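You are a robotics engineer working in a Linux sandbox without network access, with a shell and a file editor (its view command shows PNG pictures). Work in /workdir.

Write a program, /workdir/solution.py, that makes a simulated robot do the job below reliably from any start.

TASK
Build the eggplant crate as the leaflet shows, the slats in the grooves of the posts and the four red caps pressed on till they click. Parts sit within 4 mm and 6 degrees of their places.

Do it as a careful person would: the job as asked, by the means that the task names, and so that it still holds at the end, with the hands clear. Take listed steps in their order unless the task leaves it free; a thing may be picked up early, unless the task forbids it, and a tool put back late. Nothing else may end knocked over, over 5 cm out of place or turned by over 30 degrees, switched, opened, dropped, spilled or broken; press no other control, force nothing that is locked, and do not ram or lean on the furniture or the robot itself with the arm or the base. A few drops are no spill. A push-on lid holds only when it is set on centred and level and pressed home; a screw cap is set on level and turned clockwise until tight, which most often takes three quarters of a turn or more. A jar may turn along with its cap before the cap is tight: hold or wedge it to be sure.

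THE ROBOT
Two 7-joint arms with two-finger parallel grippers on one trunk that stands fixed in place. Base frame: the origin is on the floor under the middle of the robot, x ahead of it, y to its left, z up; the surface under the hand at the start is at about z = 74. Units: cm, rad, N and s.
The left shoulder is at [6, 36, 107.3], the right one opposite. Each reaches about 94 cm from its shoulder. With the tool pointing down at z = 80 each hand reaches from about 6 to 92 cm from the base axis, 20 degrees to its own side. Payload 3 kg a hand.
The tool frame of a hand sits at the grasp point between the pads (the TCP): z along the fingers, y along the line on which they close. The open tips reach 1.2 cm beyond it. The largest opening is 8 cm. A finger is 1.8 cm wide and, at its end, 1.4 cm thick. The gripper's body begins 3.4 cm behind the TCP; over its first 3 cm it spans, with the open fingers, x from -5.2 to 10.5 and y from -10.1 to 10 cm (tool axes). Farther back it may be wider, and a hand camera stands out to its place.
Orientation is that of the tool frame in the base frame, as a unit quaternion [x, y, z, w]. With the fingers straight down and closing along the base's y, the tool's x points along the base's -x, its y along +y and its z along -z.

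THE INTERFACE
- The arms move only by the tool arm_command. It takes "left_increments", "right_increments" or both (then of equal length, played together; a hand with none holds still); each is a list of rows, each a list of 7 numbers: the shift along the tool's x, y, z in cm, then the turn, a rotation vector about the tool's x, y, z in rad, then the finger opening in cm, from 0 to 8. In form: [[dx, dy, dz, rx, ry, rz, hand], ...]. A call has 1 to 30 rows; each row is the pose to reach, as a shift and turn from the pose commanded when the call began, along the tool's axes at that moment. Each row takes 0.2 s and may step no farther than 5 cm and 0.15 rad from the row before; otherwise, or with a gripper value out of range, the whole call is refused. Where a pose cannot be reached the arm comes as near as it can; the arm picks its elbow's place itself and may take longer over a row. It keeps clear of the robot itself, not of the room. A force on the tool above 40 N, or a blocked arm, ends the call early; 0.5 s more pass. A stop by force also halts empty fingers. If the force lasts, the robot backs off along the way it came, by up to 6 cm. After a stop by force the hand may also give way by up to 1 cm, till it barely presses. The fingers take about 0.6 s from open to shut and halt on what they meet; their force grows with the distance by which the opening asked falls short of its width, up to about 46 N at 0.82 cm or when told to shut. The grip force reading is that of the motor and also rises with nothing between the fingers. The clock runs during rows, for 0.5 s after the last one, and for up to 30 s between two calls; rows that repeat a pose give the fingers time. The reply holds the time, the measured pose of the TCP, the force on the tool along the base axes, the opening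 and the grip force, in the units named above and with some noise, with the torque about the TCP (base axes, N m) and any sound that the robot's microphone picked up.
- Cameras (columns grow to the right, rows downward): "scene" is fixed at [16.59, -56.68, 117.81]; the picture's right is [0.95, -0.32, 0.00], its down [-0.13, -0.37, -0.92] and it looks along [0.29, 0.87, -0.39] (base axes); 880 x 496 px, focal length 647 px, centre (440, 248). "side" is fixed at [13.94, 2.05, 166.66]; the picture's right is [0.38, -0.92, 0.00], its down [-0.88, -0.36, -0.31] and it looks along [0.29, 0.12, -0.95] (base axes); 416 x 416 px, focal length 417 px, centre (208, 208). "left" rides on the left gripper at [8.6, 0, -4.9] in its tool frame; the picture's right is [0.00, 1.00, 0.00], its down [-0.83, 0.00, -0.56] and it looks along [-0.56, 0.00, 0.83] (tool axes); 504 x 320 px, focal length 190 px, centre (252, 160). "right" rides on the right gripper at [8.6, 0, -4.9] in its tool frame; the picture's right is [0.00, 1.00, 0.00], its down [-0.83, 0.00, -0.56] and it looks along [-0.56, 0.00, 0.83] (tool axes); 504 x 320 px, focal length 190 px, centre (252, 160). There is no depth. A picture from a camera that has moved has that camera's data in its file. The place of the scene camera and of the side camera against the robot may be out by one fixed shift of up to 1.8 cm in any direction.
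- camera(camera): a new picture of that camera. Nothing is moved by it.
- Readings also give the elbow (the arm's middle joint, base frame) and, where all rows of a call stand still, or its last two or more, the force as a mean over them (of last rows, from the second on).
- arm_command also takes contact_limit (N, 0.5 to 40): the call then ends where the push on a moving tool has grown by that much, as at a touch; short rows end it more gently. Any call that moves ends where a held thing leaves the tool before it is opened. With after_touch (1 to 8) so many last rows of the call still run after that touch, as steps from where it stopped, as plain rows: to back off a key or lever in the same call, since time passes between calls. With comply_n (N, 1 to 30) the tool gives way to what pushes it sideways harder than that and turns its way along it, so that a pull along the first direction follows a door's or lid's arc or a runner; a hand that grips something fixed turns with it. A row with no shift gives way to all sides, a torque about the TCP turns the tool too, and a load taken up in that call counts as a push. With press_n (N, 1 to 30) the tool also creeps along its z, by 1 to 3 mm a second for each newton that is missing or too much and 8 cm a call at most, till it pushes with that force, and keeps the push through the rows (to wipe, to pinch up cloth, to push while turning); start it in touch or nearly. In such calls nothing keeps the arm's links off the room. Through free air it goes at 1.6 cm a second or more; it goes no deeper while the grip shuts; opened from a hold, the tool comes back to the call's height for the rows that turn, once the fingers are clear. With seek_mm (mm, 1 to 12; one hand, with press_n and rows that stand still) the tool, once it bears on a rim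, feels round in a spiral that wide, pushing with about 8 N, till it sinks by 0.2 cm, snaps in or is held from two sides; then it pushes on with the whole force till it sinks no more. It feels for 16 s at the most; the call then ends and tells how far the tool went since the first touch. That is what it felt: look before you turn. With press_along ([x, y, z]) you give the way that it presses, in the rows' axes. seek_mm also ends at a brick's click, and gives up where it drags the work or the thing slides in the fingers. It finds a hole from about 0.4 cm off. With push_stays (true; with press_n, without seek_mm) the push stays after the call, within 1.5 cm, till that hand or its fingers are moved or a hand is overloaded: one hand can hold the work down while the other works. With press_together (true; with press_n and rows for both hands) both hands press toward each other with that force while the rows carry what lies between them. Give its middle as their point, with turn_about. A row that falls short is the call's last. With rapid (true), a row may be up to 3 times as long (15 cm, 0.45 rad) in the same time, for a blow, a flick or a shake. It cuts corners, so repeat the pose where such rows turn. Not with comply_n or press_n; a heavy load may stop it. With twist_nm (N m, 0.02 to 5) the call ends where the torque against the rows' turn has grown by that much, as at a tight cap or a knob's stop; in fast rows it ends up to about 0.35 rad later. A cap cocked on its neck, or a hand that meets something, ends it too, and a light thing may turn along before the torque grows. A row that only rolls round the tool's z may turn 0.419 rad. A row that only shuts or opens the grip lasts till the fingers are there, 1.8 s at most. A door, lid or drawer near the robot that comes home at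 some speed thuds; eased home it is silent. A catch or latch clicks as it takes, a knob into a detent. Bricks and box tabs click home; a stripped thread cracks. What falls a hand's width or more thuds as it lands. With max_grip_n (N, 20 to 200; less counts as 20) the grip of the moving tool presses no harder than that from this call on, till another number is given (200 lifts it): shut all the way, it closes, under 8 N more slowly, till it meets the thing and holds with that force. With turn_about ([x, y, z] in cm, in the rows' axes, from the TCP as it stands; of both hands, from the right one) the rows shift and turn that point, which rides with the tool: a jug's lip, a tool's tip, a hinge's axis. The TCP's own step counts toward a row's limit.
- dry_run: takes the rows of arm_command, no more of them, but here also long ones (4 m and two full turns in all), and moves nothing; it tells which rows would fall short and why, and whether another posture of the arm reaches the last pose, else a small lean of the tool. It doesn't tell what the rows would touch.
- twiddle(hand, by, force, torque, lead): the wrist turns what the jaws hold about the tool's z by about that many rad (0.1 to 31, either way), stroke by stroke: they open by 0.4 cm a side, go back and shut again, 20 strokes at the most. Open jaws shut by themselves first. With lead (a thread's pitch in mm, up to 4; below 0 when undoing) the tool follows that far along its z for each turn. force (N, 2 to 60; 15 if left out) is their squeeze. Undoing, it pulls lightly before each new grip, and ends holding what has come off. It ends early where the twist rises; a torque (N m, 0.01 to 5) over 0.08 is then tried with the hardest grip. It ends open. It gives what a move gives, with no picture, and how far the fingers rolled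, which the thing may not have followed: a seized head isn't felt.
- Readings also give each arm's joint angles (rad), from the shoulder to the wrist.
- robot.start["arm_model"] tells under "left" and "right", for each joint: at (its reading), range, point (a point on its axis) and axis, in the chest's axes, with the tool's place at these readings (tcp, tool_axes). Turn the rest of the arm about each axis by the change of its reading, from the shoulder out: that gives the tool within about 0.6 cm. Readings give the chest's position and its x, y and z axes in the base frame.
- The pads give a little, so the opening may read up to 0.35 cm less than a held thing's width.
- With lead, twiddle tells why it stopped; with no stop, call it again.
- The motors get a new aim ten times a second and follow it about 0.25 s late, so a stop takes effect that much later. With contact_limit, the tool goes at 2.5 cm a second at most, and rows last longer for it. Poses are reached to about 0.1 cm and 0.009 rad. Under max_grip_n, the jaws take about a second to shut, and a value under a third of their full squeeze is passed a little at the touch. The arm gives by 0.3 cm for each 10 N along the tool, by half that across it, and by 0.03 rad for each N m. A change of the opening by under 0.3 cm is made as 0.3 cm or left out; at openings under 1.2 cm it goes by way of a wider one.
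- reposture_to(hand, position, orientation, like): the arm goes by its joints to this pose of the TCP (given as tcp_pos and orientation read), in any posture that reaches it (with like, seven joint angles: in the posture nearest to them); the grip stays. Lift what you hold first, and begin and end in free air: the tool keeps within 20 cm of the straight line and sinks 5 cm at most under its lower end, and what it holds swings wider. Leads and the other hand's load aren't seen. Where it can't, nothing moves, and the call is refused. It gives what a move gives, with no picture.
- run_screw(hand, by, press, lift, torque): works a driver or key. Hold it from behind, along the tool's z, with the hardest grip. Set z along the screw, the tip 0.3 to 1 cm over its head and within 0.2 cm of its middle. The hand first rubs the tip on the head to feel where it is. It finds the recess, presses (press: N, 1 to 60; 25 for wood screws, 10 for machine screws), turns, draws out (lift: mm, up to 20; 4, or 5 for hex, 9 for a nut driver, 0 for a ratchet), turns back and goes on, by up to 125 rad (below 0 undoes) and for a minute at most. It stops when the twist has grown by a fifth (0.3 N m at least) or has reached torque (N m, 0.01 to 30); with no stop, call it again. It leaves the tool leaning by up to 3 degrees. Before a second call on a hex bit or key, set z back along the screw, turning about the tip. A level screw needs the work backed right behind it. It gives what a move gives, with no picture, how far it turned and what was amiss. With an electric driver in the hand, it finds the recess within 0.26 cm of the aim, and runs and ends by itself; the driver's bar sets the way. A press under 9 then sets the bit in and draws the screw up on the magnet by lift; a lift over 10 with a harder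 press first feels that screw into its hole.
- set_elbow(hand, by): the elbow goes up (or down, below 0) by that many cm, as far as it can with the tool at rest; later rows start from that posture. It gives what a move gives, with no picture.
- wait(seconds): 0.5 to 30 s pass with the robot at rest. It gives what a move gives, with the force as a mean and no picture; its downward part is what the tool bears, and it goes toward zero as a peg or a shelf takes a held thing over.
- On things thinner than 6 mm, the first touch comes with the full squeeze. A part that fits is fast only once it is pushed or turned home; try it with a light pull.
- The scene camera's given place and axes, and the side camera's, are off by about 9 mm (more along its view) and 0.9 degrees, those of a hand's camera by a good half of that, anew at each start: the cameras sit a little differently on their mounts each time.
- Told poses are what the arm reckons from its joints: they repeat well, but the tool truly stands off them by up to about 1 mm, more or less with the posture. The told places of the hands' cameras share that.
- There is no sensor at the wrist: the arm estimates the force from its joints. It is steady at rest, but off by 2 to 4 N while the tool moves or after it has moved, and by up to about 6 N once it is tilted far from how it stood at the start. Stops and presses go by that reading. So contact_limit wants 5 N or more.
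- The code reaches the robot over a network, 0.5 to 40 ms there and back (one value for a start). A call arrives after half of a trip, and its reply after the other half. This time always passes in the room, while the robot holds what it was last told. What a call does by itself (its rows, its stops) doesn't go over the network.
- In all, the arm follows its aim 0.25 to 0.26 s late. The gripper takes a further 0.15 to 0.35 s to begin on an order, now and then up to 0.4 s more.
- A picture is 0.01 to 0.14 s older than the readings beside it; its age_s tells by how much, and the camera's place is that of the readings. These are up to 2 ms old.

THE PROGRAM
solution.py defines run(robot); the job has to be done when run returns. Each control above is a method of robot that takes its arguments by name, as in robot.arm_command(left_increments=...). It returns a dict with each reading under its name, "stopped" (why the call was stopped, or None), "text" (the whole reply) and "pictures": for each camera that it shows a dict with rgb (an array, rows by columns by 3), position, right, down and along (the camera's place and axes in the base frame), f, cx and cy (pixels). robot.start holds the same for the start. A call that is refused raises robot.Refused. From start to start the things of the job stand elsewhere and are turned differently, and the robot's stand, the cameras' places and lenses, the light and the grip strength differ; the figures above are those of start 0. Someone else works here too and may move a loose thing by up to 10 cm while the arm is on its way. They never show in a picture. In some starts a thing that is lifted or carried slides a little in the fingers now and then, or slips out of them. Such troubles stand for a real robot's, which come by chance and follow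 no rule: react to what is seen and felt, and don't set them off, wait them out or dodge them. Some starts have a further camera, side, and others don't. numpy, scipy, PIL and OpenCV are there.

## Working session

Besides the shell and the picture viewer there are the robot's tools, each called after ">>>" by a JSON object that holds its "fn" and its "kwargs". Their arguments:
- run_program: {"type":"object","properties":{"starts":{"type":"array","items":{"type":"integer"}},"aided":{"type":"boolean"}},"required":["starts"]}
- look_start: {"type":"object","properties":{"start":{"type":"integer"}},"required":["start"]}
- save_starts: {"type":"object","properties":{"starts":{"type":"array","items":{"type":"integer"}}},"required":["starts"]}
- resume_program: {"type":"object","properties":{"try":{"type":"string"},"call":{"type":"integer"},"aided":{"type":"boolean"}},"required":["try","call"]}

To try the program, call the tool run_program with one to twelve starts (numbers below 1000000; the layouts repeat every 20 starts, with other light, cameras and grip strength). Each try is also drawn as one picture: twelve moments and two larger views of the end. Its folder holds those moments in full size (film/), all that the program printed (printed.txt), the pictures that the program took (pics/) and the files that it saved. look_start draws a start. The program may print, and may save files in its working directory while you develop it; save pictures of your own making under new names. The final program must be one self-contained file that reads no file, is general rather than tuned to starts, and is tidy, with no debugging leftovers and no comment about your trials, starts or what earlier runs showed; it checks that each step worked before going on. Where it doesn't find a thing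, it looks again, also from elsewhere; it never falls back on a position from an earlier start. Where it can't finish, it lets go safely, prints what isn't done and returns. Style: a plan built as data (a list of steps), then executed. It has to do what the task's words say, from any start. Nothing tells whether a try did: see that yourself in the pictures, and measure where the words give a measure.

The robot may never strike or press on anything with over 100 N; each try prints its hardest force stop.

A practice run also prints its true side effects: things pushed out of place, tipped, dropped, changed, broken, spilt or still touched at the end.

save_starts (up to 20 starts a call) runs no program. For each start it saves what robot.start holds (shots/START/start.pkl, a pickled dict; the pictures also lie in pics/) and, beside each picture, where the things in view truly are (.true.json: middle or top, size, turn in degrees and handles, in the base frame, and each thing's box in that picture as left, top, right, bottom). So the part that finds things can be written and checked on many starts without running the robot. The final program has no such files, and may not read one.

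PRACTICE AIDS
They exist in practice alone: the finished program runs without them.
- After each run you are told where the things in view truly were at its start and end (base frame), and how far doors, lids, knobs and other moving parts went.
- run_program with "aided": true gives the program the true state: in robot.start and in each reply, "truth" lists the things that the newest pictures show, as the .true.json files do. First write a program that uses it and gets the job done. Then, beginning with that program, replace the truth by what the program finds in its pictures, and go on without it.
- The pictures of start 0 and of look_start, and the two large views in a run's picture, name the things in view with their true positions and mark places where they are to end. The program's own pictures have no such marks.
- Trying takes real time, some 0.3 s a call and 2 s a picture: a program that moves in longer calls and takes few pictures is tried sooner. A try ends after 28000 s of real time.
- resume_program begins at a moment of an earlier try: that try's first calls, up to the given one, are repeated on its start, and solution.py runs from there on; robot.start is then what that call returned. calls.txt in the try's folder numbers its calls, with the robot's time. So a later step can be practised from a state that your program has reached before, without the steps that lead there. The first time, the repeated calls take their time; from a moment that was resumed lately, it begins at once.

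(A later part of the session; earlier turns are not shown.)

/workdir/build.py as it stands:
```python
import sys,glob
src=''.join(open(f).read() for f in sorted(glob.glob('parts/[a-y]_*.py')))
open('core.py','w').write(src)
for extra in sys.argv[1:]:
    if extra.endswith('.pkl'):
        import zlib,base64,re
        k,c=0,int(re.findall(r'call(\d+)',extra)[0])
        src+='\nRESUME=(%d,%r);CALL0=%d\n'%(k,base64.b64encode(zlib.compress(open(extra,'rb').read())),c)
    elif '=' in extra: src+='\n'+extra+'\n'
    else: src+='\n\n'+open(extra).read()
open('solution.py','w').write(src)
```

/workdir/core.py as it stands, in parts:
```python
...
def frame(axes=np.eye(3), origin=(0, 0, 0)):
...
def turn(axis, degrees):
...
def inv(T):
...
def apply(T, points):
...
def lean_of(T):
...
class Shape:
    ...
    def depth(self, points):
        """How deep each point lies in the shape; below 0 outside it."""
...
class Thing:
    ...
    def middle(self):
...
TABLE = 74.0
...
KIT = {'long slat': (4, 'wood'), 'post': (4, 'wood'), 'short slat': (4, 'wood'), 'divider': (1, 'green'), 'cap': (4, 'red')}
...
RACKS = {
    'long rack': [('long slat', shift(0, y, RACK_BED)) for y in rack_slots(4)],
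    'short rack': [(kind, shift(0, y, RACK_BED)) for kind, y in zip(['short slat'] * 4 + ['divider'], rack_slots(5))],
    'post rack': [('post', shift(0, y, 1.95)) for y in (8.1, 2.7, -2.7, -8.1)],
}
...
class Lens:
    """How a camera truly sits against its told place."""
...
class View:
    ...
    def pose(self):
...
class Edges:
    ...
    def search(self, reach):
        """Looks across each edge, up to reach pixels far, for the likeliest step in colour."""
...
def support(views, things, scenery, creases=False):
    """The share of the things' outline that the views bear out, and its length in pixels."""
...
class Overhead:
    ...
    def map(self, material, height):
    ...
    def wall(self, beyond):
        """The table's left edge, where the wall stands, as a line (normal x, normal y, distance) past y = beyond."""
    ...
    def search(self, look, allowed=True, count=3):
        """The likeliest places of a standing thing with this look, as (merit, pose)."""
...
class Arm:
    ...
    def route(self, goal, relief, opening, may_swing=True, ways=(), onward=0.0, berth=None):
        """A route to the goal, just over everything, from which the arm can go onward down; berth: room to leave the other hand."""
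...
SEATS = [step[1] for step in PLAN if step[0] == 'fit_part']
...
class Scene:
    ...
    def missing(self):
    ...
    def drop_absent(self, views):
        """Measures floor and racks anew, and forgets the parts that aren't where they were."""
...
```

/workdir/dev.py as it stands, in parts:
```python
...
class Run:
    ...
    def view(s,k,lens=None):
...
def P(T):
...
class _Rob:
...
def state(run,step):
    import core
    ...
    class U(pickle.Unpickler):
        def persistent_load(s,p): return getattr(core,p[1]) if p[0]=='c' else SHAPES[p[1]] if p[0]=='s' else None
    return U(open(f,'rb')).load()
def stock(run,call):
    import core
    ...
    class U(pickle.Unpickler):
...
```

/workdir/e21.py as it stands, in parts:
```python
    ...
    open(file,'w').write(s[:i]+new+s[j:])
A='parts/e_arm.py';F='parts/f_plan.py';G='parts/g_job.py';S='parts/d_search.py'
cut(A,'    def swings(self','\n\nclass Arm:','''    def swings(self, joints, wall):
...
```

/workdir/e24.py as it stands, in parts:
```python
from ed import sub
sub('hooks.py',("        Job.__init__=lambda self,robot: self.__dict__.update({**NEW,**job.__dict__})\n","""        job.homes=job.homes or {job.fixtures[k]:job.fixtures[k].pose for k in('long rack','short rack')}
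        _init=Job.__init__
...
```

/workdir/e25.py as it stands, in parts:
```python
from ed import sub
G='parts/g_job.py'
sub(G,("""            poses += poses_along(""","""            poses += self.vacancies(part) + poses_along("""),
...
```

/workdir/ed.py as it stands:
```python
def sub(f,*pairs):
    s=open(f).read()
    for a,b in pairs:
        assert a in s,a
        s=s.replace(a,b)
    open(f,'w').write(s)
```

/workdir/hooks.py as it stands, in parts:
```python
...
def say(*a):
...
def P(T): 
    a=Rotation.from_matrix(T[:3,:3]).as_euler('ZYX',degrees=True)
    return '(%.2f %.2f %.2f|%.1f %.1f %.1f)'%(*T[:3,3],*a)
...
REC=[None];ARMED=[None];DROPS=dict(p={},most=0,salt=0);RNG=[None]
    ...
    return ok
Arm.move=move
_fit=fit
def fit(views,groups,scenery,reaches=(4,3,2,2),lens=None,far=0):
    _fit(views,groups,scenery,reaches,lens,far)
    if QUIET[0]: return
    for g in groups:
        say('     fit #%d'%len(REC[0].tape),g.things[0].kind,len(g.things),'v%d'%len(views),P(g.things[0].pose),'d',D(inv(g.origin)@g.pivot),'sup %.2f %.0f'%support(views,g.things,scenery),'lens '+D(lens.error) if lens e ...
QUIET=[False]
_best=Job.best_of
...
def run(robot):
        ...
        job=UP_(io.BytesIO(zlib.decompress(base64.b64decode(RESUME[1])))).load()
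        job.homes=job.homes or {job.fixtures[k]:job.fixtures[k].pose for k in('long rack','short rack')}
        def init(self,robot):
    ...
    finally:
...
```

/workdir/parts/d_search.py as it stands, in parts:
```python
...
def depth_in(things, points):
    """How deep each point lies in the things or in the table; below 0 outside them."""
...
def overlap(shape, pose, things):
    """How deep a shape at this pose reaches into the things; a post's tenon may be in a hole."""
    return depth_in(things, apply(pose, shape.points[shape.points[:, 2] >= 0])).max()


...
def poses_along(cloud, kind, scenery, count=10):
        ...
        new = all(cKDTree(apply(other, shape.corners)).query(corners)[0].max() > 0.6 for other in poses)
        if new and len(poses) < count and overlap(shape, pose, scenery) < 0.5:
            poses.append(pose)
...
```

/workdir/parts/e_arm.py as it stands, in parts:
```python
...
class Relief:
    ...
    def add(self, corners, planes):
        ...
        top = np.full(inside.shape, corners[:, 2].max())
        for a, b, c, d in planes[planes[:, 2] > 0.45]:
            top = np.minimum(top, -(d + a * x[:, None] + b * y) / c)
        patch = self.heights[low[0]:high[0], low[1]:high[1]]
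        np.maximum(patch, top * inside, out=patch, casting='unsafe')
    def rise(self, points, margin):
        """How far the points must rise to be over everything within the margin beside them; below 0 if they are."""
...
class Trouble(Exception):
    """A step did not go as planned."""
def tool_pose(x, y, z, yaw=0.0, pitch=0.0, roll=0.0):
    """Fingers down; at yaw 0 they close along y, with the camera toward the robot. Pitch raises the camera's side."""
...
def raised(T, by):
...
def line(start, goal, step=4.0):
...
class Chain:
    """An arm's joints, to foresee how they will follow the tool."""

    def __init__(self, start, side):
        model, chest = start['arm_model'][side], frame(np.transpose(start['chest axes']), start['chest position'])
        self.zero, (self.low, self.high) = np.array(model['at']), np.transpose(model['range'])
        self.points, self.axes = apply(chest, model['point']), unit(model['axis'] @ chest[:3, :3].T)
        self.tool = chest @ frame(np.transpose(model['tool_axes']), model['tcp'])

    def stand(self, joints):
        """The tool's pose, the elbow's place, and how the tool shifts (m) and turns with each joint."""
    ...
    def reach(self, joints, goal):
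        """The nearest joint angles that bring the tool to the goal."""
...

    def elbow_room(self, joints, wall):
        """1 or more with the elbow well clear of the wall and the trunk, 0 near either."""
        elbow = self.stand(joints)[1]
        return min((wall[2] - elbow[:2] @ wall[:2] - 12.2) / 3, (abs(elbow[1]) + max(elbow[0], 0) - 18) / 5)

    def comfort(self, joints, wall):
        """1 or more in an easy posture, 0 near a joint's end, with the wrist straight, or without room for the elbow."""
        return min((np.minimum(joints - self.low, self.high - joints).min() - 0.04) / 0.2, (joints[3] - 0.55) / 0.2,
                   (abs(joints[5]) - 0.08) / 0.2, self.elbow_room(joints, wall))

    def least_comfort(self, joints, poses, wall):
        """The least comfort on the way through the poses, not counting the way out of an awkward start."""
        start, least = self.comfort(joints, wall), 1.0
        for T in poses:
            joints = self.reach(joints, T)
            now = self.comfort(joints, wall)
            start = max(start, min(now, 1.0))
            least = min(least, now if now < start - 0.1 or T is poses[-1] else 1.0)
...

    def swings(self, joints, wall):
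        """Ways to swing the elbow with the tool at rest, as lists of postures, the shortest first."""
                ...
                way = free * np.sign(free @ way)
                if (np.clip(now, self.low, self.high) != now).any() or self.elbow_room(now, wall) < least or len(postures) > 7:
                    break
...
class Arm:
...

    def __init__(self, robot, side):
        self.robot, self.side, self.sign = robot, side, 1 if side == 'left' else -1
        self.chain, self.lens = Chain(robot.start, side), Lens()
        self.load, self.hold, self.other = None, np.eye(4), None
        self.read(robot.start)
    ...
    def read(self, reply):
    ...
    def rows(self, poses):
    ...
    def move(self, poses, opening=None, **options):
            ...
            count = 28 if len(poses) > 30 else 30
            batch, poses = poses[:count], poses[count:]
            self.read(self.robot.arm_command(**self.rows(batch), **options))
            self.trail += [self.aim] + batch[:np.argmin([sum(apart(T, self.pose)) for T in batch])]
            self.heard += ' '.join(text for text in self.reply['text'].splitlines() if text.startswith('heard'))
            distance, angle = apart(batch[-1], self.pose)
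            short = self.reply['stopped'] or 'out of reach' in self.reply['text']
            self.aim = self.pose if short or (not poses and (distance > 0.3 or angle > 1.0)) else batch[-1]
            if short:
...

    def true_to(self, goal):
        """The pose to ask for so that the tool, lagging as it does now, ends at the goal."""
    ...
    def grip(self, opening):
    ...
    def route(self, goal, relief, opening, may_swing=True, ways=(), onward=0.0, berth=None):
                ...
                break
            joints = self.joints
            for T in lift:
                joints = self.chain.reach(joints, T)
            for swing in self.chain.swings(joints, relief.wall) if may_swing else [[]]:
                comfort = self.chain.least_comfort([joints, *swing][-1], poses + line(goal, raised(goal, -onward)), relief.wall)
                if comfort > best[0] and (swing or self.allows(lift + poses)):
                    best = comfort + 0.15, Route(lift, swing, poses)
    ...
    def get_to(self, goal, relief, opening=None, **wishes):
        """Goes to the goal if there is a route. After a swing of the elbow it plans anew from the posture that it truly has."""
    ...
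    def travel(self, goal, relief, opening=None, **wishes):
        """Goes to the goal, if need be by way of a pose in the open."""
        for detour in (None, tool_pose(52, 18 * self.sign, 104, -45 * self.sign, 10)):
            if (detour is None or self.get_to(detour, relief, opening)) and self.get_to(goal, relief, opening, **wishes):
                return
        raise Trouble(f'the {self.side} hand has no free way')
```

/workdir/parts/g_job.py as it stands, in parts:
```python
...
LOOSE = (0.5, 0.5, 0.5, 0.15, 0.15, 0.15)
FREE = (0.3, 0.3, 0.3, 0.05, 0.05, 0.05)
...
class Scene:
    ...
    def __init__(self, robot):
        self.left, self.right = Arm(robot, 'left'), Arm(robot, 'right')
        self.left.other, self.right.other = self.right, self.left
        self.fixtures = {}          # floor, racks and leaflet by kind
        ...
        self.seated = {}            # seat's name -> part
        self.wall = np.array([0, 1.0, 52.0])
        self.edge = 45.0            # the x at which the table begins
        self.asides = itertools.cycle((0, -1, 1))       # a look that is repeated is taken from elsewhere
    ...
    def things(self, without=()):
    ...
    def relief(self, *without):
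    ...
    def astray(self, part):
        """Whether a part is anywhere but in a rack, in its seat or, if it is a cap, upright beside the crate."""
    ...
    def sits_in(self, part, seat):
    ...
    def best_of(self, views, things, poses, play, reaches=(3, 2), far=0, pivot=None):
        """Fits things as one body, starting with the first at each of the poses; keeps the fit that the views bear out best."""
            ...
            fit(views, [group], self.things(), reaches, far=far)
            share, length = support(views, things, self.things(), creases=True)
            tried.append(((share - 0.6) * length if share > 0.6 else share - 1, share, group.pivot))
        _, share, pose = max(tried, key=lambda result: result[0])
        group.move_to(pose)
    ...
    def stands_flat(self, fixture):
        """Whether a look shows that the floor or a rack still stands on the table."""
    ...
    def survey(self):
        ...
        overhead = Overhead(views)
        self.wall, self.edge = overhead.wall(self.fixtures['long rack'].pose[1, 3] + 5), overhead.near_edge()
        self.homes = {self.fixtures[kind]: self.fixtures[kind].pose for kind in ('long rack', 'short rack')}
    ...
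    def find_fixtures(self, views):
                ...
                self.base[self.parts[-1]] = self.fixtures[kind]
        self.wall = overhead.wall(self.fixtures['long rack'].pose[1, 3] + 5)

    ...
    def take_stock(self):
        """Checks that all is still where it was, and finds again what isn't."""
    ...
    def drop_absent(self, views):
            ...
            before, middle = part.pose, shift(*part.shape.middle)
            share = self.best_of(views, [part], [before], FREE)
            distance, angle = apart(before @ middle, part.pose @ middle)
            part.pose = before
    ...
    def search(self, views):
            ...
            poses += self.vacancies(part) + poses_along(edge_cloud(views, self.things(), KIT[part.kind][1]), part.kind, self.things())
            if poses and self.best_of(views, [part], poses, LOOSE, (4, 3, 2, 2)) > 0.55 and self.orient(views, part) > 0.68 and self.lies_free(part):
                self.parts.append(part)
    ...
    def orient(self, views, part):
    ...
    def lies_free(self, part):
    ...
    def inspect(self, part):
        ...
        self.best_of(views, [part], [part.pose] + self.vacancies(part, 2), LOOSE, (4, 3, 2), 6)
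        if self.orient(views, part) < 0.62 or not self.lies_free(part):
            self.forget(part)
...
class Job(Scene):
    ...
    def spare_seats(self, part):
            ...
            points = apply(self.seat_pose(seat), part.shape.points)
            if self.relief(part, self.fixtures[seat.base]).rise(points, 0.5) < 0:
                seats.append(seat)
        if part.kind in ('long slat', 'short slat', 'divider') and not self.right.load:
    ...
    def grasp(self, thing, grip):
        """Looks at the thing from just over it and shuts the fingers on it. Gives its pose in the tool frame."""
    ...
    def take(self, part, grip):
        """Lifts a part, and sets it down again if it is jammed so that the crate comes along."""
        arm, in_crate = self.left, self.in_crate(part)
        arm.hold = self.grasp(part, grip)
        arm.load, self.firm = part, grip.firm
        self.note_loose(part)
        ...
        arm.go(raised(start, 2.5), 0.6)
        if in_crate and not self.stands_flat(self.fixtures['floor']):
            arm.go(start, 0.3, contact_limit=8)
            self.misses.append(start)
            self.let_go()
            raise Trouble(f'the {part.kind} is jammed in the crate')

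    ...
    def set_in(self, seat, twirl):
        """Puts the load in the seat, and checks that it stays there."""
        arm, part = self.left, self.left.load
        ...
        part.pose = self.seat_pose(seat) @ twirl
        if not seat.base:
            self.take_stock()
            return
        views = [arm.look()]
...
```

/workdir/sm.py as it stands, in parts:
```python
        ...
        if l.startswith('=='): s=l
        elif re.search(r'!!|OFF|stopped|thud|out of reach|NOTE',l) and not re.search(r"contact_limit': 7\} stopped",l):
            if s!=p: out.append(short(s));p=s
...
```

```bash
cd /workdir; cp -r parts parts_022; cat > e26.py <<'E'
from ed import sub
sub('parts/d_search.py',
('''    """How deep a shape at this pose reaches into the things; a post's tenon may be in a hole."""
    return depth_in(things, apply(pose, shape.points[shape.points[:, 2] >= 0])).max()
''','''    """How deep a shape at this pose and the things reach into each other; a post's tenon may be in a hole."""
    inner = (shape.points - 0.3 * (shape.face_a + shape.face_b))[shape.points[:, 2] >= 0]
    return (depth_in(things, apply(pose, inner)) + shape.depth(inner)).max()
'''),('overlap(shape, pose, scenery) < 0.5','overlap(shape, pose, scenery) < 0.55'))
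sub('parts/e_arm.py',
('''        for a, b, c, d in planes[planes[:, 2] > 0.45]:
            top = np.minimum(top, -(d + a * x[:, None] + b * y) / c)
''','''        for a, b, c, d in planes[planes[:, 2] > 0.1]:
            top = np.minimum(top, (self.CELL * (c < 0.45) - d - a * x[:, None] - b * y) / c)
'''),
('''    """An arm's joints, to foresee how they will follow the tool."""

    def __init__(self, start, side):
''','''    """An arm's joints, to foresee how they will follow the tool."""

    def __init__(self, start, side, wall):
'''),
('''        self.tool = chest @ frame(np.transpose(model['tool_axes']), model['tcp'])
''','''        self.tool, self.wall = chest @ frame(np.transpose(model['tool_axes']), model['tcp']), wall
'''),
('''    def elbow_room(self, joints, wall):
        """1 or more with the elbow well clear of the wall and the trunk, 0 near either."""
        elbow = self.stand(joints)[1]
        return min((wall[2] - elbow[:2] @ wall[:2] - 12.2) / 3, (abs(elbow[1]) + max(elbow[0], 0) - 18) / 5)

    def comfort(self, joints, wall):
''','''    def postures(self, joints, poses):
        """The joint angles at each of the poses in turn."""
        return itertools.islice(itertools.accumulate(poses, self.reach, initial=joints), 1, None)

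    def wall_room(self, joints):
        """1 or more with the elbow well clear of the wall, 0 near it."""
        return (self.wall[2] - self.stand(joints)[1][:2] @ self.wall[:2] - 12.2) / 3

    def clear_of_wall(self, joints, poses):
        """The first of the poses, as far as they keep the elbow off the wall."""
        least = min(self.wall_room(joints) - 0.05, -0.15)
        return poses[:sum(1 for _ in itertools.takewhile(lambda now: self.wall_room(now) > least, self.postures(joints, poses)))]

    def elbow_room(self, joints):
        """1 or more with the elbow well clear of the wall and the trunk, 0 near either."""
        elbow = self.stand(joints)[1]
        return min(self.wall_room(joints), (abs(elbow[1]) + max(elbow[0], 0) - 18) / 5)

    def comfort(self, joints):
'''),
('self.elbow_room(joints, wall)','self.elbow_room(joints)'),
('self.elbow_room(now, wall)','self.elbow_room(now)'),
('''    def least_comfort(self, joints, poses, wall):''','''    def least_comfort(self, joints, poses):'''),
('''        start, least = self.comfort(joints, wall), 1.0
        for T in poses:
            joints = self.reach(joints, T)
            now = self.comfort(joints, wall)
''','''        start, least = self.comfort(joints), 1.0
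        for T, now in zip(poses, map(self.comfort, self.postures(joints, poses))):
'''),
('def swings(self, joints, wall):','def swings(self, joints):'),
('''    def __init__(self, robot, side):
        self.robot, self.side, self.sign = robot, side, 1 if side == 'left' else -1
        self.chain, self.lens = Chain(robot.start, side), Lens()
''','''    def __init__(self, robot, side, wall):
        self.robot, self.side, self.sign = robot, side, 1 if side == 'left' else -1
        self.chain, self.lens = Chain(robot.start, side, wall), Lens()
'''),
('''            batch, poses = poses[:count], poses[count:]
            self.read(self.robot.arm_command(**self.rows(batch), **options))
''','''            wanted, poses = poses[:count], poses[count:]
            batch = self.chain.clear_of_wall(self.joints, wanted) or [self.aim]
            self.read(self.robot.arm_command(**self.rows(batch), **options))
'''),
('''            short = self.reply['stopped'] or 'out of reach' in self.reply['text']
''','''            short = self.reply['stopped'] or 'out of reach' in self.reply['text'] or len(batch) < len(wanted)
'''),
('''            joints = self.joints
            for T in lift:
                joints = self.chain.reach(joints, T)
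            for swing in self.chain.swings(joints, relief.wall) if may_swing else [[]]:
                comfort = self.chain.least_comfort([joints, *swing][-1], poses + line(goal, raised(goal, -onward)), relief.wall)
''','''            if len(self.chain.clear_of_wall(self.joints, lift)) < len(lift):
                lift, poses = [self.aim], lift + poses
            *_, joints = self.chain.postures(self.joints, lift)
            for swing in self.chain.swings(joints) if may_swing else [[]]:
                comfort = self.chain.least_comfort([joints, *swing][-1], poses + line(goal, raised(goal, -onward)))
'''),
('''        """Goes to the goal, if need be by way of a pose in the open."""
        for detour in (None, tool_pose(52, 18 * self.sign, 104, -45 * self.sign, 10)):
            if (detour is None or self.get_to(detour, relief, opening)) and self.get_to(goal, relief, opening, **wishes):
                return
        raise Trouble(f'the {self.side} hand has no free way')
''','''        """Goes to the goal. If it finds no way, or the upper arm is twisted, it first takes its usual posture at a pose in the open."""
        if (self.load or abs(self.joints[2]) < 1.3) and self.get_to(goal, relief, opening, **wishes):
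            return
        clearing = tool_pose(52, 18 * self.sign, 104, -45 * self.sign, 10)
        if self.get_to(clearing, relief, opening):
            self.swing(clearing, list(self.chain.postures(self.chain.zero, line(self.chain.tool, clearing)))[-1:])
        if not self.get_to(goal, relief, opening, **wishes):
            raise Trouble(f'the {self.side} hand has no free way')
'''))
sub('parts/g_job.py',
('''        self.left, self.right = Arm(robot, 'left'), Arm(robot, 'right')
''','''        self.wall = np.array([0, 1.0, 52.0])        # its normal, and how far it is from the origin
        self.left, self.right = Arm(robot, 'left', self.wall), Arm(robot, 'right', self.wall)
'''),
('''        self.wall = np.array([0, 1.0, 52.0])
''',''),
('self.wall, self.edge = overhead.wall','self.wall[:], self.edge = overhead.wall'),
("        self.wall = overhead.wall(","        self.wall[:] = overhead.wall("),
('''            share, length = support(views, things, self.things(), creases=True)
''','''            share, length = support(views, things, self.things(), creases=True)
            share *= play != LOOSE or things[0].kind not in KIT or self.lies_free(things[0])
'''),
(''' and self.orient(views, part) > 0.68 and self.lies_free(part):''',''' and self.orient(views, part) > 0.68:'''),
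('''        if self.orient(views, part) < 0.62 or not self.lies_free(part):''','''        if self.orient(views, part) < 0.62:'''),
('''            share = self.best_of(views, [part], [before], FREE)
''','''            leans = (0, -10, 10) if self.base.get(part) in self.homes else (0,)
            share = self.best_of(views, [part], [before @ turn('x', lean) for lean in leans], FREE)
'''),
('''        if not seat.base:
            self.take_stock()
''','''        if not seat.base or (part.kind == 'post' and lean_of(arm.pose) < 155):
            self.take_stock()
'''),
('''        """Puts the load in the seat, and checks that it stays there."""''','''        """Puts the load in the seat, and checks that it stays there. A post that was set in from the side is looked at from above."""'''),
('''            if self.relief(part, self.fixtures[seat.base]).rise(points, 0.5) < 0:
''','''            if self.relief(part, self.fixtures[seat.base]).rise(points, 0.5) < 0 and not (part in self.base and self.sits_in(part, seat)):
'''),
('''        """Lifts a part, and sets it down again if it is jammed so that the crate comes along."""
        arm, in_crate = self.left, self.in_crate(part)
        arm.hold = self.grasp(part, grip)
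''','''        """Lifts a part, and sets it down again if it is jammed so that the crate or a rack comes along."""
        arm, spot = self.left, apply(part.pose @ grip.tool, [(0, 0, 0)]) * (1, 1, 0) + (0, 0, TABLE + 0.3)
        under = [rack for rack in self.homes if self.astray(part) and depth_in([rack], spot)[0] > 0]
        under += [self.fixtures['floor']] * int(self.in_crate(part))
        arm.hold = self.grasp(part, grip)
'''),
('''        if in_crate and not self.stands_flat(self.fixtures['floor']):
''','''        if not all(self.stands_flat(fixture) for fixture in under):
'''),
('''is jammed in the crate')''','''is jammed')'''),
)
E
python e26.py; python build.py; grep -n "wall" parts/e_arm.py | head -40; grep -n "GRIPS\['post'\]\|pitches" parts/*.py | head
```

```text
26:    """The heights of the table and of what stands on it, and the wall beside it."""
29:    def __init__(self, things, wall, level=TABLE):
30:        self.wall, self.widened = wall, {}
60:        own = cv2.erode(Relief([thing], self.wall).heights, np.ones((3, 3)))
67:        to_wall = self.wall[2] - grid @ self.wall[:2]
68:        room = np.minimum.reduce([low, to_wall, WORK_WIDTH - to_wall, grid[..., 0] - edge])
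69:        merit = np.minimum(room - radius, 3) + np.minimum(np.minimum(tall, to_wall), 13)
77:    def wall_gap(self, points):
78:        return (self.wall[2] - points[:, :2] @ self.wall[:2]).min()
132:    def __init__(self, start, side, wall):
136:        self.tool, self.wall = chest @ frame(np.transpose(model['tool_axes']), model['tcp']), wall
160:    def wall_room(self, joints):
161:        """1 or more with the elbow well clear of the wall, 0 near it."""
162:        return (self.wall[2] - self.stand(joints)[1][:2] @ self.wall[:2] - 12.2) / 3
164:    def clear_of_wall(self, joints, poses):
165:        """The first of the poses, as far as they keep the elbow off the wall."""
166:        least = min(self.wall_room(joints) - 0.05, -0.15)
167:        return poses[:sum(1 for _ in itertools.takewhile(lambda now: self.wall_room(now) > least, self.postures(joints, poses)))]
170:        """1 or more with the elbow well clear of the wall and the trunk, 0 near either."""
172:        return min(self.wall_room(joints), (abs(elbow[1]) + max(elbow[0], 0) - 18) / 5)
214:    def __init__(self, robot, side, wall):
216:        self.chain, self.lens = Chain(robot.start, side, wall), Lens()
278:            batch = self.chain.clear_of_wall(self.joints, wanted) or [self.aim]
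351:        gap = min(1.0, *(relief.wall_gap(apply(T, points)) - 0.1 for T in (self.aim, goal)))
355:            if min(relief.wall_gap(outline) for outline in outlines) < gap:
363:            if len(self.chain.clear_of_wall(self.joints, lift)) < len(lift):
parts/f_plan.py:31:def grips_from_above(width, opening, top, bite, along=(0,), across=(0,), yaws=(0, 180), pitches=range(-30, 31, 5), nudges=()):
parts/f_plan.py:34:    for x, y, yaw, pitch, (axis, angle, extra) in itertools.product(along, across, yaws, pitches, [('x', 0, 0), *nudges]):
parts/f_plan.py:55:    'cap': grips_from_above(3.1, 4.6, CAP_HEIGHT, 1.3, yaws=QUARTERS, pitches=range(-30, 46, 5), nudges=[('z', 8, 0.3), ('z', -8, 0.3)]),
```

```bash
cd /workdir; python - <<'E'
from ed import sub
sub('dev.py',("""    return U(open(f,'rb')).load()
def show""","""    j=U(open(f,'rb')).load();j.left.chain.wall=j.right.chain.wall=j.wall
    return j
def show"""))
sub('hooks.py',("        job.homes=job.homes or","        job.left.chain.wall=job.right.chain.wall=job.wall\n        job.homes=job.homes or"),
("    a=Rotation.from_matrix(T[:3,:3]).as_euler","    import warnings\n    with warnings.catch_warnings():\n        warnings.simplefilter('ignore');a=Rotation.from_matrix(T[:3,:3]).as_euler"),
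("Arm.move=move\n","""Arm.move=move
_swing=Arm.swing
def swing(self,tool,postures):
    j=self.joints
    try: _swing(self,tool,postures)
    finally: say('  #%d swing'%len(REC[0].tape),self.side,len(postures),j[:3].round(1).tolist(),'->',self.joints[:3].round(1).tolist(),'ey %.0f'%self.elbow[1],'NOTE leant'*('leant' in self.reply['text']))
Arm.swing=swing
"""))
sub('sm.py',("!!|OFF|stopped|thud|out of reach|NOTE","!!|OFF|stopped|thud|out of reach|NOTE|leant"))
E
python t48.py 022_start77 547 2>&1 | tail; cat > t56.py <<'E'
from dev import *
j=stock('022_start66',601);R=Run('022_start66');a=j.left
a.read(R.tape[554][2]);a.aim=a.pose;a.allows=lambda p:True
L=line(a.aim,raised(a.aim,6),1.5);print(len(L),len(a.chain.clear_of_wall(a.joints,L)),[round(a.chain.wall_room(q)*3+12.2,1) for q in a.chain.postures(a.joints,L)])
L=a.chain.clear_of_wall(a.joints,L);*_,a.joints=a.chain.postures(a.joints,L);a.aim=a.pose=L[-1]
j.level=TABLE+14
for g in (tool_pose(42,24,93.4,0,10),tool_pose(52,18,104,-45,10),tool_pose(45,24,93,65,20)):
    t=time.time();r=a.route(g,j.relief(),8);print(r and (len(r.lift),len(r.swing),len(r.poses),[q[:3].round(1).tolist() for q in r.swing]),'%.1f'%(time.time()-t))
t=time.time();a.chain.clear_of_wall(a.joints,[a.aim]*30);print(time.time()-t)
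c=tool_pose(52,18,104,-45,10);print(list(a.chain.postures(a.chain.zero,line(a.chain.tool,c)))[-1].round(2))
a=j.right;c=tool_pose(52,-18,104,45,10);print(list(a.chain.postures(a.chain.zero,line(a.chain.tool,c)))[-1].round(2))
E
python t56.py
```

```text
divider (56.56 -15.25 74.83|171.4 -0.2 11.2)
3.5 rack 2 w0.7 firm [57, -14, 82, -9, 0, 0] [59, -2, 82, -9, 0, 0] 3.8
drag False 0.0s
unbuild False 2.5s
pull False 1.0s
drag0 False 0.0s
5 2 [np.float64(15.3), np.float64(13.3), np.float64(11.7), np.float64(10.4), np.float64(9.2)]
None 0.2
None 0.2
None 0.4
0.01664257049560547
[ 0.22 -0.04  0.18  2.17 -0.06  1.17 -0.36]
[ 0.22 -0.04  0.18  2.17 -0.06  1.17 -0.36]
```

```bash
cd /workdir; cat > t57.py <<'E'
from dev import *
import sys
# redo drop_absent + search + last inspect from recorded views
name,c0,c1=sys.argv[1],int(sys.argv[2]),int(sys.argv[3]);R=Run(name);j=stock(name,c1)
ks=[k for k in R.calls if c0<k<=c1];print(ks)
v0=R.view(ks[0],j.left.lens)
# start from the things as they were at the first view
j.parts=[];j.base={};j.seated={}
for t in v0.things:
    if t.kind in j.fixtures: j.fixtures[t.kind].pose=t.pose
    else:
        j.parts.append(t)
        for f in ('floor',*RACKS):
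            if t.kind!='cap' and j.fixtures[f].shape.depth(apply(inv(j.fixtures[f].pose),t.pose[:3,3:].T*(1,1,0)+(0,0,TABLE+0.3)))[0]>0 and t.pose[2,3]<77: j.base[t]=j.fixtures[f]
for s in SEATS:
    for t in j.parts:
        if j.sits_in(t,s): j.seated[s.name]=t
V=[R.view(k,j.left.lens) for k in ks];n=int(sys.argv[4])
j.drop_absent(V[:n]);print('missing',j.missing())
t=time.time();j.search(V[:n]);print('missing',j.missing(),'%.0fs'%(time.time()-t))
for a,b in eval(sys.argv[5]):
    if j.missing(): j.search(V[a:b]+V[n-2:n]);print('missing',j.missing())
for p in j.parts:
    if j.astray(p): print(p.kind,P(p.pose),p.middle.round(1),'%.2f'%support(V,[p],j.things(),True)[0])
E
python t57.py 022_start67 166 221 6 "[(6,10),(10,14)]" 2>&1 | tail;python t57.py 020_start13 247 278 7 "[]" 2>&1 | tail
```

```text
[170, 173, 176, 179, 182, 185, 188, 191, 194, 197, 200, 203, 206, 209, 212, 215, 218, 221]
missing ['long slat', 'long slat']
missing [] 65s
post (43.07 25.62 75.74|-92.0 0.0 -0.0) [43.1 25.6 79.8] 0.88
post (62.07 24.90 75.73|177.4 -0.1 0.2) [62.1 24.9 79.8] 0.92
post (42.59 13.23 75.76|-2.4 0.1 -0.0) [42.6 13.2 79.9] 0.91
post (61.55 12.49 75.75|87.9 0.1 0.0) [61.6 12.5 79.8] 0.92
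long slat (46.32 35.46 78.69|0.4 -4.6 136.6) [46.5 34.  77.1] 0.93
long slat (43.74 36.05 79.11|179.0 -0.0 -168.9) [43.7 35.6 77. ] 0.97
[251, 254, 257, 260, 263, 266, 269, 272, 275, 278]
missing ['long slat']
missing [] 21s
post (58.44 33.90 75.82|-88.7 0.0 -0.0) [58.4 33.9 79.9] 0.91
post (58.72 14.88 75.83|0.3 0.0 0.1) [58.7 14.9 79.9] 0.92
post (70.83 34.08 75.83|-179.6 0.0 -0.1) [70.8 34.1 79.9] 0.95
post (71.12 15.11 75.83|90.3 0.0 0.0) [71.1 15.1 79.9] 0.95
long slat (61.30 52.77 75.48|178.6 4.3 -72.9) [61.2 50.7 76.1] 0.96
```

```bash
cd /workdir; cat > t58.py <<'E'
from dev import *
j=stock('022_start66',601);a=j.left;ch=a.chain
for name in ('022_start66','022_start65','020_start51'):
    R=Run(name);n=0
    for k,(nm,kw,r) in enumerate(R.tape):
        if nm=='arm_command' and abs(r['left_joint angles'][2])>1.6 and r['left_tcp_pos'][2]>85 and 'left_increments' in kw:
            n+=1
            if n%9 and not(name=='022_start66' and k in(554,555)): continue
            q=np.array(r['left_joint angles']);T=ch.stand(q)[0]
            *_,u=ch.postures(np.r_[q[0]+q[2],0,0,q[3:]],[T]*4)
            W=[ch.stand(x) for x in np.linspace(q,u,11)];d=np.array([w[0][:3,3]-T[:3,3] for w in W])
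            print(name,k+1,T[:3,3].round(),q.round(1).tolist(),u.round(1).tolist(),'dev %.1f sink %.1f'%(np.linalg.norm(d,axis=1).max(),-d[:,2].min()),'ey',round(W[0][1][1]),round(max(w[1][1] for w in W)),round(W[-1][1][1]))
E
python t58.py | head -30
```

```text
022_start66 326 [47. 14. 90.] [-1.3, -0.4, 1.9, 2.4, 0.4, 0.7, -1.2] [0.5, 0.1, -0.0, 2.4, -0.2, 0.7, -0.8] dev 9.1 sink 0.0 ey 21 32 30
022_start66 371 [55. 24. 91.] [-1.8, -0.5, 2.0, 2.2, 0.6, 1.0, -0.1] [0.2, 0.2, 0.0, 2.2, 0.1, 0.9, 0.3] dev 14.9 sink 0.0 ey 20 35 33
022_start66 433 [ 29. -12.  93.] [-1.1, -0.3, 2.2, 2.2, 0.5, 0.9, 0.7] [1.1, 0.2, 0.0, 2.2, 0.2, 0.8, 0.9] dev 11.6 sink -0.0 ey 20 29 24
022_start66 481 [ 52.  18. 104.] [-1.7, 0.1, 2.1, 2.2, -0.1, 1.2, -0.3] [0.4, -0.0, -0.0, 2.2, -0.1, 1.2, -0.4] dev 2.2 sink 2.2 ey 35 35 33
022_start66 515 [48.  4. 87.] [-1.6, -0.4, 2.3, 2.3, 0.5, 0.7, -1.1] [0.7, 0.3, -0.0, 2.3, -0.0, 0.6, -0.8] dev 17.3 sink 0.0 ey 18 31 26
022_start66 541 [59. 24. 87.] [-2.2, -0.4, 2.5, 2.2, 0.0, 0.7, -1.2] [0.3, 0.3, -0.0, 2.2, -0.4, 0.8, -0.9] dev 20.3 sink -0.0 ey 24 35 31
022_start66 555 [39. 31. 86.] [-2.0, 0.0, 2.1, 2.7, 0.2, 0.9, 0.3] [0.1, -0.0, 0.0, 2.7, 0.3, 0.9, 0.3] dev 0.2 sink 0.1 ey 35 35 35
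022_start66 556 [39. 31. 91.] [-2.1, 0.2, 2.2, 2.7, 0.0, 1.0, 0.5] [0.1, -0.1, 0.0, 2.7, 0.2, 1.0, 0.3] dev 5.9 sink 5.0 ey 42 42 36
022_start66 563 [42. 26. 93.] [-2.2, 0.3, 2.4, 2.7, -0.2, 0.9, 0.4] [0.3, -0.2, 0.0, 2.7, 0.1, 0.9, 0.2] dev 8.3 sink 7.4 ey 41 41 35
022_start66 585 [ 60.  18. 110.] [-2.1, -0.3, 2.3, 1.7, 0.3, 1.5, 0.1] [0.2, 0.2, 0.1, 1.7, 0.1, 1.5, 0.3] dev 12.6 sink -0.0 ey 27 35 32
022_start65 331 [60. 11. 86.] [-2.2, -0.6, 2.4, 2.1, 1.6, 1.1, -2.4] [0.2, 0.4, 0.0, 2.1, 1.4, 0.8, -2.4] dev 29.2 sink 0.0 ey 22 36 31
022_start65 378 [40. 12. 87.] [-1.7, -0.1, 2.3, 2.6, -0.1, 0.6, -0.8] [0.6, 0.1, -0.0, 2.6, -0.2, 0.6, -0.7] dev 2.7 sink -0.0 ey 29 31 30
022_start65 424 [52. 36. 89.] [-2.0, -0.3, 2.1, 2.4, 0.3, 0.9, -0.4] [0.0, 0.2, -0.0, 2.4, -0.1, 0.8, -0.2] dev 10.0 sink -0.0 ey 27 37 36
022_start65 448 [31. 14. 86.] [-1.8, 0.1, 2.4, 2.8, 0.0, 0.5, 0.6] [0.7, -0.1, 0.0, 2.8, 0.2, 0.6, 0.5] dev 4.8 sink 3.9 ey 36 36 33
022_start65 483 [59. 24. 90.] [-2.0, -0.4, 2.3, 2.1, -0.0, 0.8, -1.2] [0.3, 0.3, 0.0, 2.1, -0.4, 0.9, -0.9] dev 18.4 sink -0.0 ey 22 35 31
022_start65 532 [51. 10. 91.] [-1.4, -0.6, 1.9, 2.2, 0.8, 1.0, -0.0] [0.5, 0.2, 0.0, 2.2, 0.1, 0.8, 0.5] dev 18.2 sink -0.0 ey 14 32 29
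022_start65 568 [52.  5. 90.] [-1.5, -0.7, 2.0, 2.1, 0.8, 1.1, 0.1] [0.6, 0.3, 0.0, 2.1, 0.1, 0.8, 0.6] dev 24.1 sink -0.0 ey 12 32 27
022_start65 731 [51. 10. 89.] [-1.6, -0.7, 2.0, 2.1, 0.8, 1.2, -0.0] [0.5, 0.3, 0.0, 2.2, 0.1, 0.9, 0.4] dev 21.1 sink -0.0 ey 14 32 28
022_start65 756 [51. 10. 94.] [-1.5, -0.6, 1.9, 2.1, 0.7, 1.3, 0.0] [0.4, 0.2, 0.1, 2.1, 0.1, 1.1, 0.4] dev 17.8 sink -0.0 ey 16 32 29
022_start65 1647 [ 52.  18. 104.] [2.0, 0.5, -1.7, 2.1, 0.4, 1.3, -0.7] [0.3, -0.0, 0.1, 2.2, -0.1, 1.2, -0.4] dev 9.6 sink 9.4 ey 20 33 33
020_start51 419 [73. 15. 93.] [-2.2, -1.0, 2.1, 1.3, 0.8, 1.5, -0.1] [0.0, 0.8, 0.4, 1.3, -0.2, 1.3, 0.4] dev 52.9 sink 0.0 ey 17 38 32
020_start51 450 [78. 16. 89.] [-2.3, -1.1, 2.3, 1.1, 0.7, 1.3, -1.1] [-3.4, 0.6, -2.3, 5.5, 1.1, -1.6, -7.4] dev 123.7 sink 6.2 ey 19 37 26
020_start51 473 [74. 15. 94.] [-2.2, -0.6, 2.5, 1.8, 0.5, 0.4, -3.1] [0.4, 0.5, -0.1, 1.9, -0.2, 0.4, -2.6] dev 38.2 sink -0.0 ey 20 36 28
020_start51 498 [76. 15. 90.] [-2.3, -0.7, 2.6, 1.8, 0.5, 0.4, -3.1] [0.4, 0.6, -0.1, 1.8, -0.3, 0.3, -2.6] dev 47.2 sink -0.0 ey 20 37 28
020_start51 525 [ 60.  18. 110.] [-1.8, -0.5, 1.9, 1.7, 0.5, 1.6, -0.0] [0.2, 0.2, 0.1, 1.7, 0.1, 1.5, 0.3] dev 16.9 sink 0.0 ey 20 34 32
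020_start51 548 [76. 15. 94.] [-2.3, -1.1, 2.1, 1.2, 1.2, 1.5, 0.9] [-0.0, 0.8, 0.4, 1.3, 0.1, 1.2, 1.3] dev 57.4 sink 0.0 ey 19 40 34
020_start51 573 [79. 16. 93.] [-2.6, -1.1, 2.3, 1.0, 1.0, 1.5, 1.0] [24.1, -8.0, -8.9, -17.8, 100.4, 10.0, -50.3] dev 144.4 sink 33.6 ey 24 68 13
020_start51 596 [77. 17. 93.] [-2.3, -0.9, 2.3, 1.4, 0.5, 1.1, -2.1] [0.1, 0.7, 0.3, 1.4, -0.4, 1.0, -1.6] dev 53.5 sink 0.0 ey 18 38 31
020_start51 626 [76. 15. 96.] [-2.2, -0.6, 2.5, 1.8, 0.5, 0.5, -3.1] [0.4, 0.5, -0.1, 1.8, -0.2, 0.4, -2.6] dev 39.2 sink -0.0 ey 20 36 29
020_start51 654 [76. 15. 89.] [-2.4, -1.1, 2.2, 1.1, 0.9, 1.5, -0.0] [18.2, -31.6, -18.0, -4.2, 4.9, 36.7, 1.4] dev 124.5 sink 50.2 ey 19 61 31
```

```bash
cd /workdir; python - <<'E'
from ed import sub
sub('parts/e_arm.py',
('''        """Goes to the goal. If it finds no way, or the upper arm is twisted, it first takes its usual posture at a pose in the open."""
''','''        """Goes to the goal. If it finds no way, or the upper arm is twisted, it first unwinds that at a pose in the open."""
'''),
('''        clearing = tool_pose(52, 18 * self.sign, 104, -45 * self.sign, 10)
        if self.get_to(clearing, relief, opening):
            self.swing(clearing, list(self.chain.postures(self.chain.zero, line(self.chain.tool, clearing)))[-1:])
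''','''        clearing = tool_pose(53, 18 * self.sign, 104, -45 * self.sign, 10)
        if self.get_to(clearing, relief, opening) or (not self.load and abs(self.joints[1]) < 0.2):
            self.unwind()
'''),
('''    def true_to(self, goal):''','''    def unwind(self):
        """Sets the upper arm upright and takes the twist out of it, with the tool at a pose where it can stand so."""
        heading, _, roll, *others = self.joints
        guesses = np.array([(heading, 0, roll, *others), (heading + roll, 0, 0, *others)])
        self.swing(self.aim, [list(self.chain.postures(guess, [self.aim] * 4))[-1] for guess in guesses])

    def true_to(self, goal):'''))
E
python build.py; cat > t58.py <<'E'
from dev import *
j=stock('022_start66',601);a=j.left;ch=a.chain
C=tool_pose(53,18,104,-45,10)
for name in ('022_start66','022_start65','020_start51','022_start69'):
    R=Run(name);n=0
    for k,(nm,kw,r) in enumerate(R.tape):
        if nm=='arm_command' and abs(r['left_joint angles'][2])>1.3 and r['left_tcp_pos'][2]>85 and 'left_increments' in kw:
            n+=1
            if n%17: continue
            q=np.array(r['left_joint angles']);T=ch.stand(q)[0]
            *_,q=ch.postures(q,line(T,C)+[C]);a.joints=q;a.aim=C;got=[]
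            a.swing=lambda t,p:got.extend(p);a.unwind()
            W=[ch.stand(x) for s,e in zip([q]+got,got) for x in np.linspace(s,e,11)];d=np.array([w[0][:3,3]-C[:3,3] for w in W])
            print(name,k+1,q[:3].round(1).tolist(),[u[:3].round(2).tolist() for u in got],'dev %.1f sink %.1f'%(np.linalg.norm(d,axis=1).max(),-d[:,2].min()),'ey',round(W[0][1][1]),round(max(w[1][1] for w in W)),round(W[-1][1][1]))
E
python t58.py | head -30
```

```text
022_start66 360 [-1.6, 0.0, 2.0] [[-1.59, 0.02, 1.99], [0.39, -0.01, -0.0]] dev 0.7 sink 0.7 ey 34 34 33
022_start66 458 [-0.8, -0.0, 1.2] [[-0.8, -0.03, 1.18], [0.39, -0.01, 0.0]] dev 0.3 sink -0.0 ey 32 33 33
022_start66 519 [-1.4, 0.1, 1.8] [[-1.36, 0.05, 1.76], [0.39, -0.01, -0.01]] dev 1.2 sink 1.2 ey 34 34 33
022_start66 568 [-2.0, 0.0, 2.4] [[-1.98, 0.01, 2.37], [0.39, -0.01, -0.0]] dev 0.5 sink 0.5 ey 33 33 33
022_start65 369 [-1.8, 0.0, 2.2] [[-1.76, 0.02, 2.16], [0.39, -0.01, -0.0]] dev 0.6 sink 0.6 ey 33 33 33
022_start65 439 [-1.9, 0.0, 2.3] [[-1.91, 0.01, 2.3], [0.39, -0.01, -0.0]] dev 0.5 sink 0.5 ey 33 33 33
022_start65 520 [-1.2, -0.4, 1.5] [[-1.22, -0.41, 1.5], [0.34, -0.01, 0.05]] dev 7.0 sink -0.0 ey 22 33 33
022_start65 580 [-1.2, -0.5, 1.5] [[-1.23, -0.48, 1.49], [0.33, -0.01, 0.06]] dev 8.1 sink 0.0 ey 21 33 33
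022_start65 749 [-1.2, -0.4, 1.5] [[-1.21, -0.37, 1.5], [0.34, -0.01, 0.05]] dev 6.3 sink -0.0 ey 23 33 33
022_start65 961 [-1.2, -0.2, 1.5] [[-1.18, -0.24, 1.5], [0.36, -0.01, 0.03]] dev 4.1 sink 0.0 ey 27 33 33
022_start65 1669 [1.9, 0.5, -1.7] [[1.89, 0.56, -1.66], [0.31, -0.01, 0.08]] dev 10.3 sink 10.0 ey 18 33 33
020_start51 447 [-1.2, -0.2, 1.5] [[-1.17, -0.23, 1.5], [0.36, -0.01, 0.03]] dev 3.9 sink -0.0 ey 27 33 33
020_start51 492 [-1.1, -0.2, 1.5] [[-1.14, -0.16, 1.49], [0.37, -0.01, 0.02]] dev 2.5 sink -0.0 ey 29 33 33
020_start51 542 [-1.3, -0.6, 1.5] [[-1.26, -0.6, 1.48], [0.3, -0.01, 0.09]] dev 10.1 sink -0.0 ey 17 33 33
020_start51 586 [-1.2, -0.4, 1.5] [[-1.23, -0.46, 1.49], [0.33, -0.01, 0.06]] dev 7.9 sink -0.0 ey 21 33 33
020_start51 635 [-1.2, -0.5, 1.5] [[-1.24, -0.54, 1.49], [0.32, -0.01, 0.07]] dev 9.1 sink 0.0 ey 19 33 33
```

```bash
cd /workdir; python - <<'E'
from ed import sub
sub('parts/e_arm.py',
('''        heading, _, roll, *others = self.joints
        guesses = np.array([(heading, 0, roll, *others), (heading + roll, 0, 0, *others)])
''','''        heading, _, roll, bend, _, *wrist = self.joints
        guesses = np.array([(heading, 0, roll, bend, 0, *wrist), (heading + roll, 0, 0, bend, 0, *wrist)])
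'''))
E
python build.py; python t58.py | tail -11; python lg.py 022 65 1470 1545 200 '==|!!|NOTE|truth|^ *#.* r |best short' | tail -32 | cut -c1-200
```

```text
022_start65 439 [-1.9, 0.0, 2.3] [[-1.91, 0.01, 2.3], [0.39, -0.01, -0.0]] dev 0.5 sink 0.5 ey 33 33 33
022_start65 520 [-1.2, -0.4, 1.5] [[-1.2, -0.32, 1.5], [0.34, -0.01, 0.05]] dev 5.3 sink -0.0 ey 22 33 33
022_start65 580 [-1.2, -0.5, 1.5] [[-1.21, -0.36, 1.5], [0.33, -0.01, 0.06]] dev 6.0 sink -0.0 ey 21 33 33
022_start65 749 [-1.2, -0.4, 1.5] [[-1.19, -0.3, 1.5], [0.34, -0.01, 0.05]] dev 5.0 sink -0.0 ey 23 33 33
022_start65 961 [-1.2, -0.2, 1.5] [[-1.17, -0.22, 1.5], [0.36, -0.01, 0.03]] dev 3.6 sink -0.0 ey 27 33 33
022_start65 1669 [1.9, 0.5, -1.7] [[1.92, 0.4, -1.64], [0.31, -0.01, 0.07]] dev 7.6 sink 7.5 ey 18 33 33
020_start51 447 [-1.2, -0.2, 1.5] [[-1.16, -0.21, 1.5], [0.36, -0.01, 0.03]] dev 3.4 sink 0.0 ey 27 33 33
020_start51 492 [-1.1, -0.2, 1.5] [[-1.14, -0.15, 1.49], [0.37, -0.01, 0.02]] dev 2.4 sink -0.0 ey 29 33 33
020_start51 542 [-1.3, -0.6, 1.5] [[-1.22, -0.43, 1.5], [0.31, -0.01, 0.08]] dev 7.2 sink -0.0 ey 17 33 33
020_start51 586 [-1.2, -0.4, 1.5] [[-1.2, -0.35, 1.5], [0.33, -0.01, 0.06]] dev 5.8 sink 0.0 ey 21 33 33
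020_start51 635 [-1.2, -0.5, 1.5] [[-1.21, -0.39, 1.5], [0.32, -0.01, 0.07]] dev 6.5 sink -0.0 ey 19 33 33
best short slat (38.54 -0.50 78.35|-29.8 0.1 -179.7) d [0.03 -0.02 0.05|0.3 -0.1 -0.2] 0.93
best short slat (38.54 -0.50 78.36|-29.8 0.1 -179.7) d [0.00 -0.00 -0.01|-0.0 0.0 0.0] 0.93
NOTE stock: missing [] astray [(cap,[31.4,14.1,75.0],11),(short slat,[38.5,-0.5,76.2],180)]
== take_stock #1473 t 2096
best short rack (54.40 -2.20 73.96|0.7 0.1 0.1) d [-0.00 -0.02 0.01|0.0 -0.0 0.0] 0.90
best short slat (54.38 1.19 74.76|0.7 0.2 -0.3) d [0.04 -0.00 0.00|-0.3 0.0 0.0] 0.96
best short slat (54.41 -2.20 74.75|0.8 0.2 -0.0) d [0.03 -0.01 -0.00|-0.2 0.1 0.0] 0.94
best short slat (54.47 -5.60 74.73|0.7 0.2 0.0) d [0.01 -0.02 -0.02|0.0 0.2 -0.0] 0.97
best short slat (38.57 -0.51 78.34|-29.8 0.1 -179.8) d [0.03 -0.01 0.02|-0.0 -0.0 0.0] 0.97
best short slat (38.54 -0.52 78.33|-29.8 -0.1 -179.8) d [0.01 0.01 0.02|-0.1 0.1 0.0] 0.93
best short slat (38.54 -0.52 78.33|-29.8 -0.1 -179.8) d [-0.00 0.00 0.01|0.0 0.0 -0.0] 0.93
NOTE stock: missing [] astray [(cap,[31.4,14.1,75.0],11),(short slat,[38.5,-0.5,76.1],180)]
== fit_part (short slat,-1,0) #1542 t 2156
NOTE   choose 6.4 right hand w0.7   short slat (38.54 -0.52 78.33|-29.8 -0.1 -179.8) at [38,0,76,-30,5,9] put [47,7,99,-87,11,-30] open 2.0 2.6s
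best short slat (38.54 -0.49 78.32|-29.8 -0.1 -179.8) d [-0.01 -0.02 0.01|-0.0 -0.0 0.0] 0.91
```

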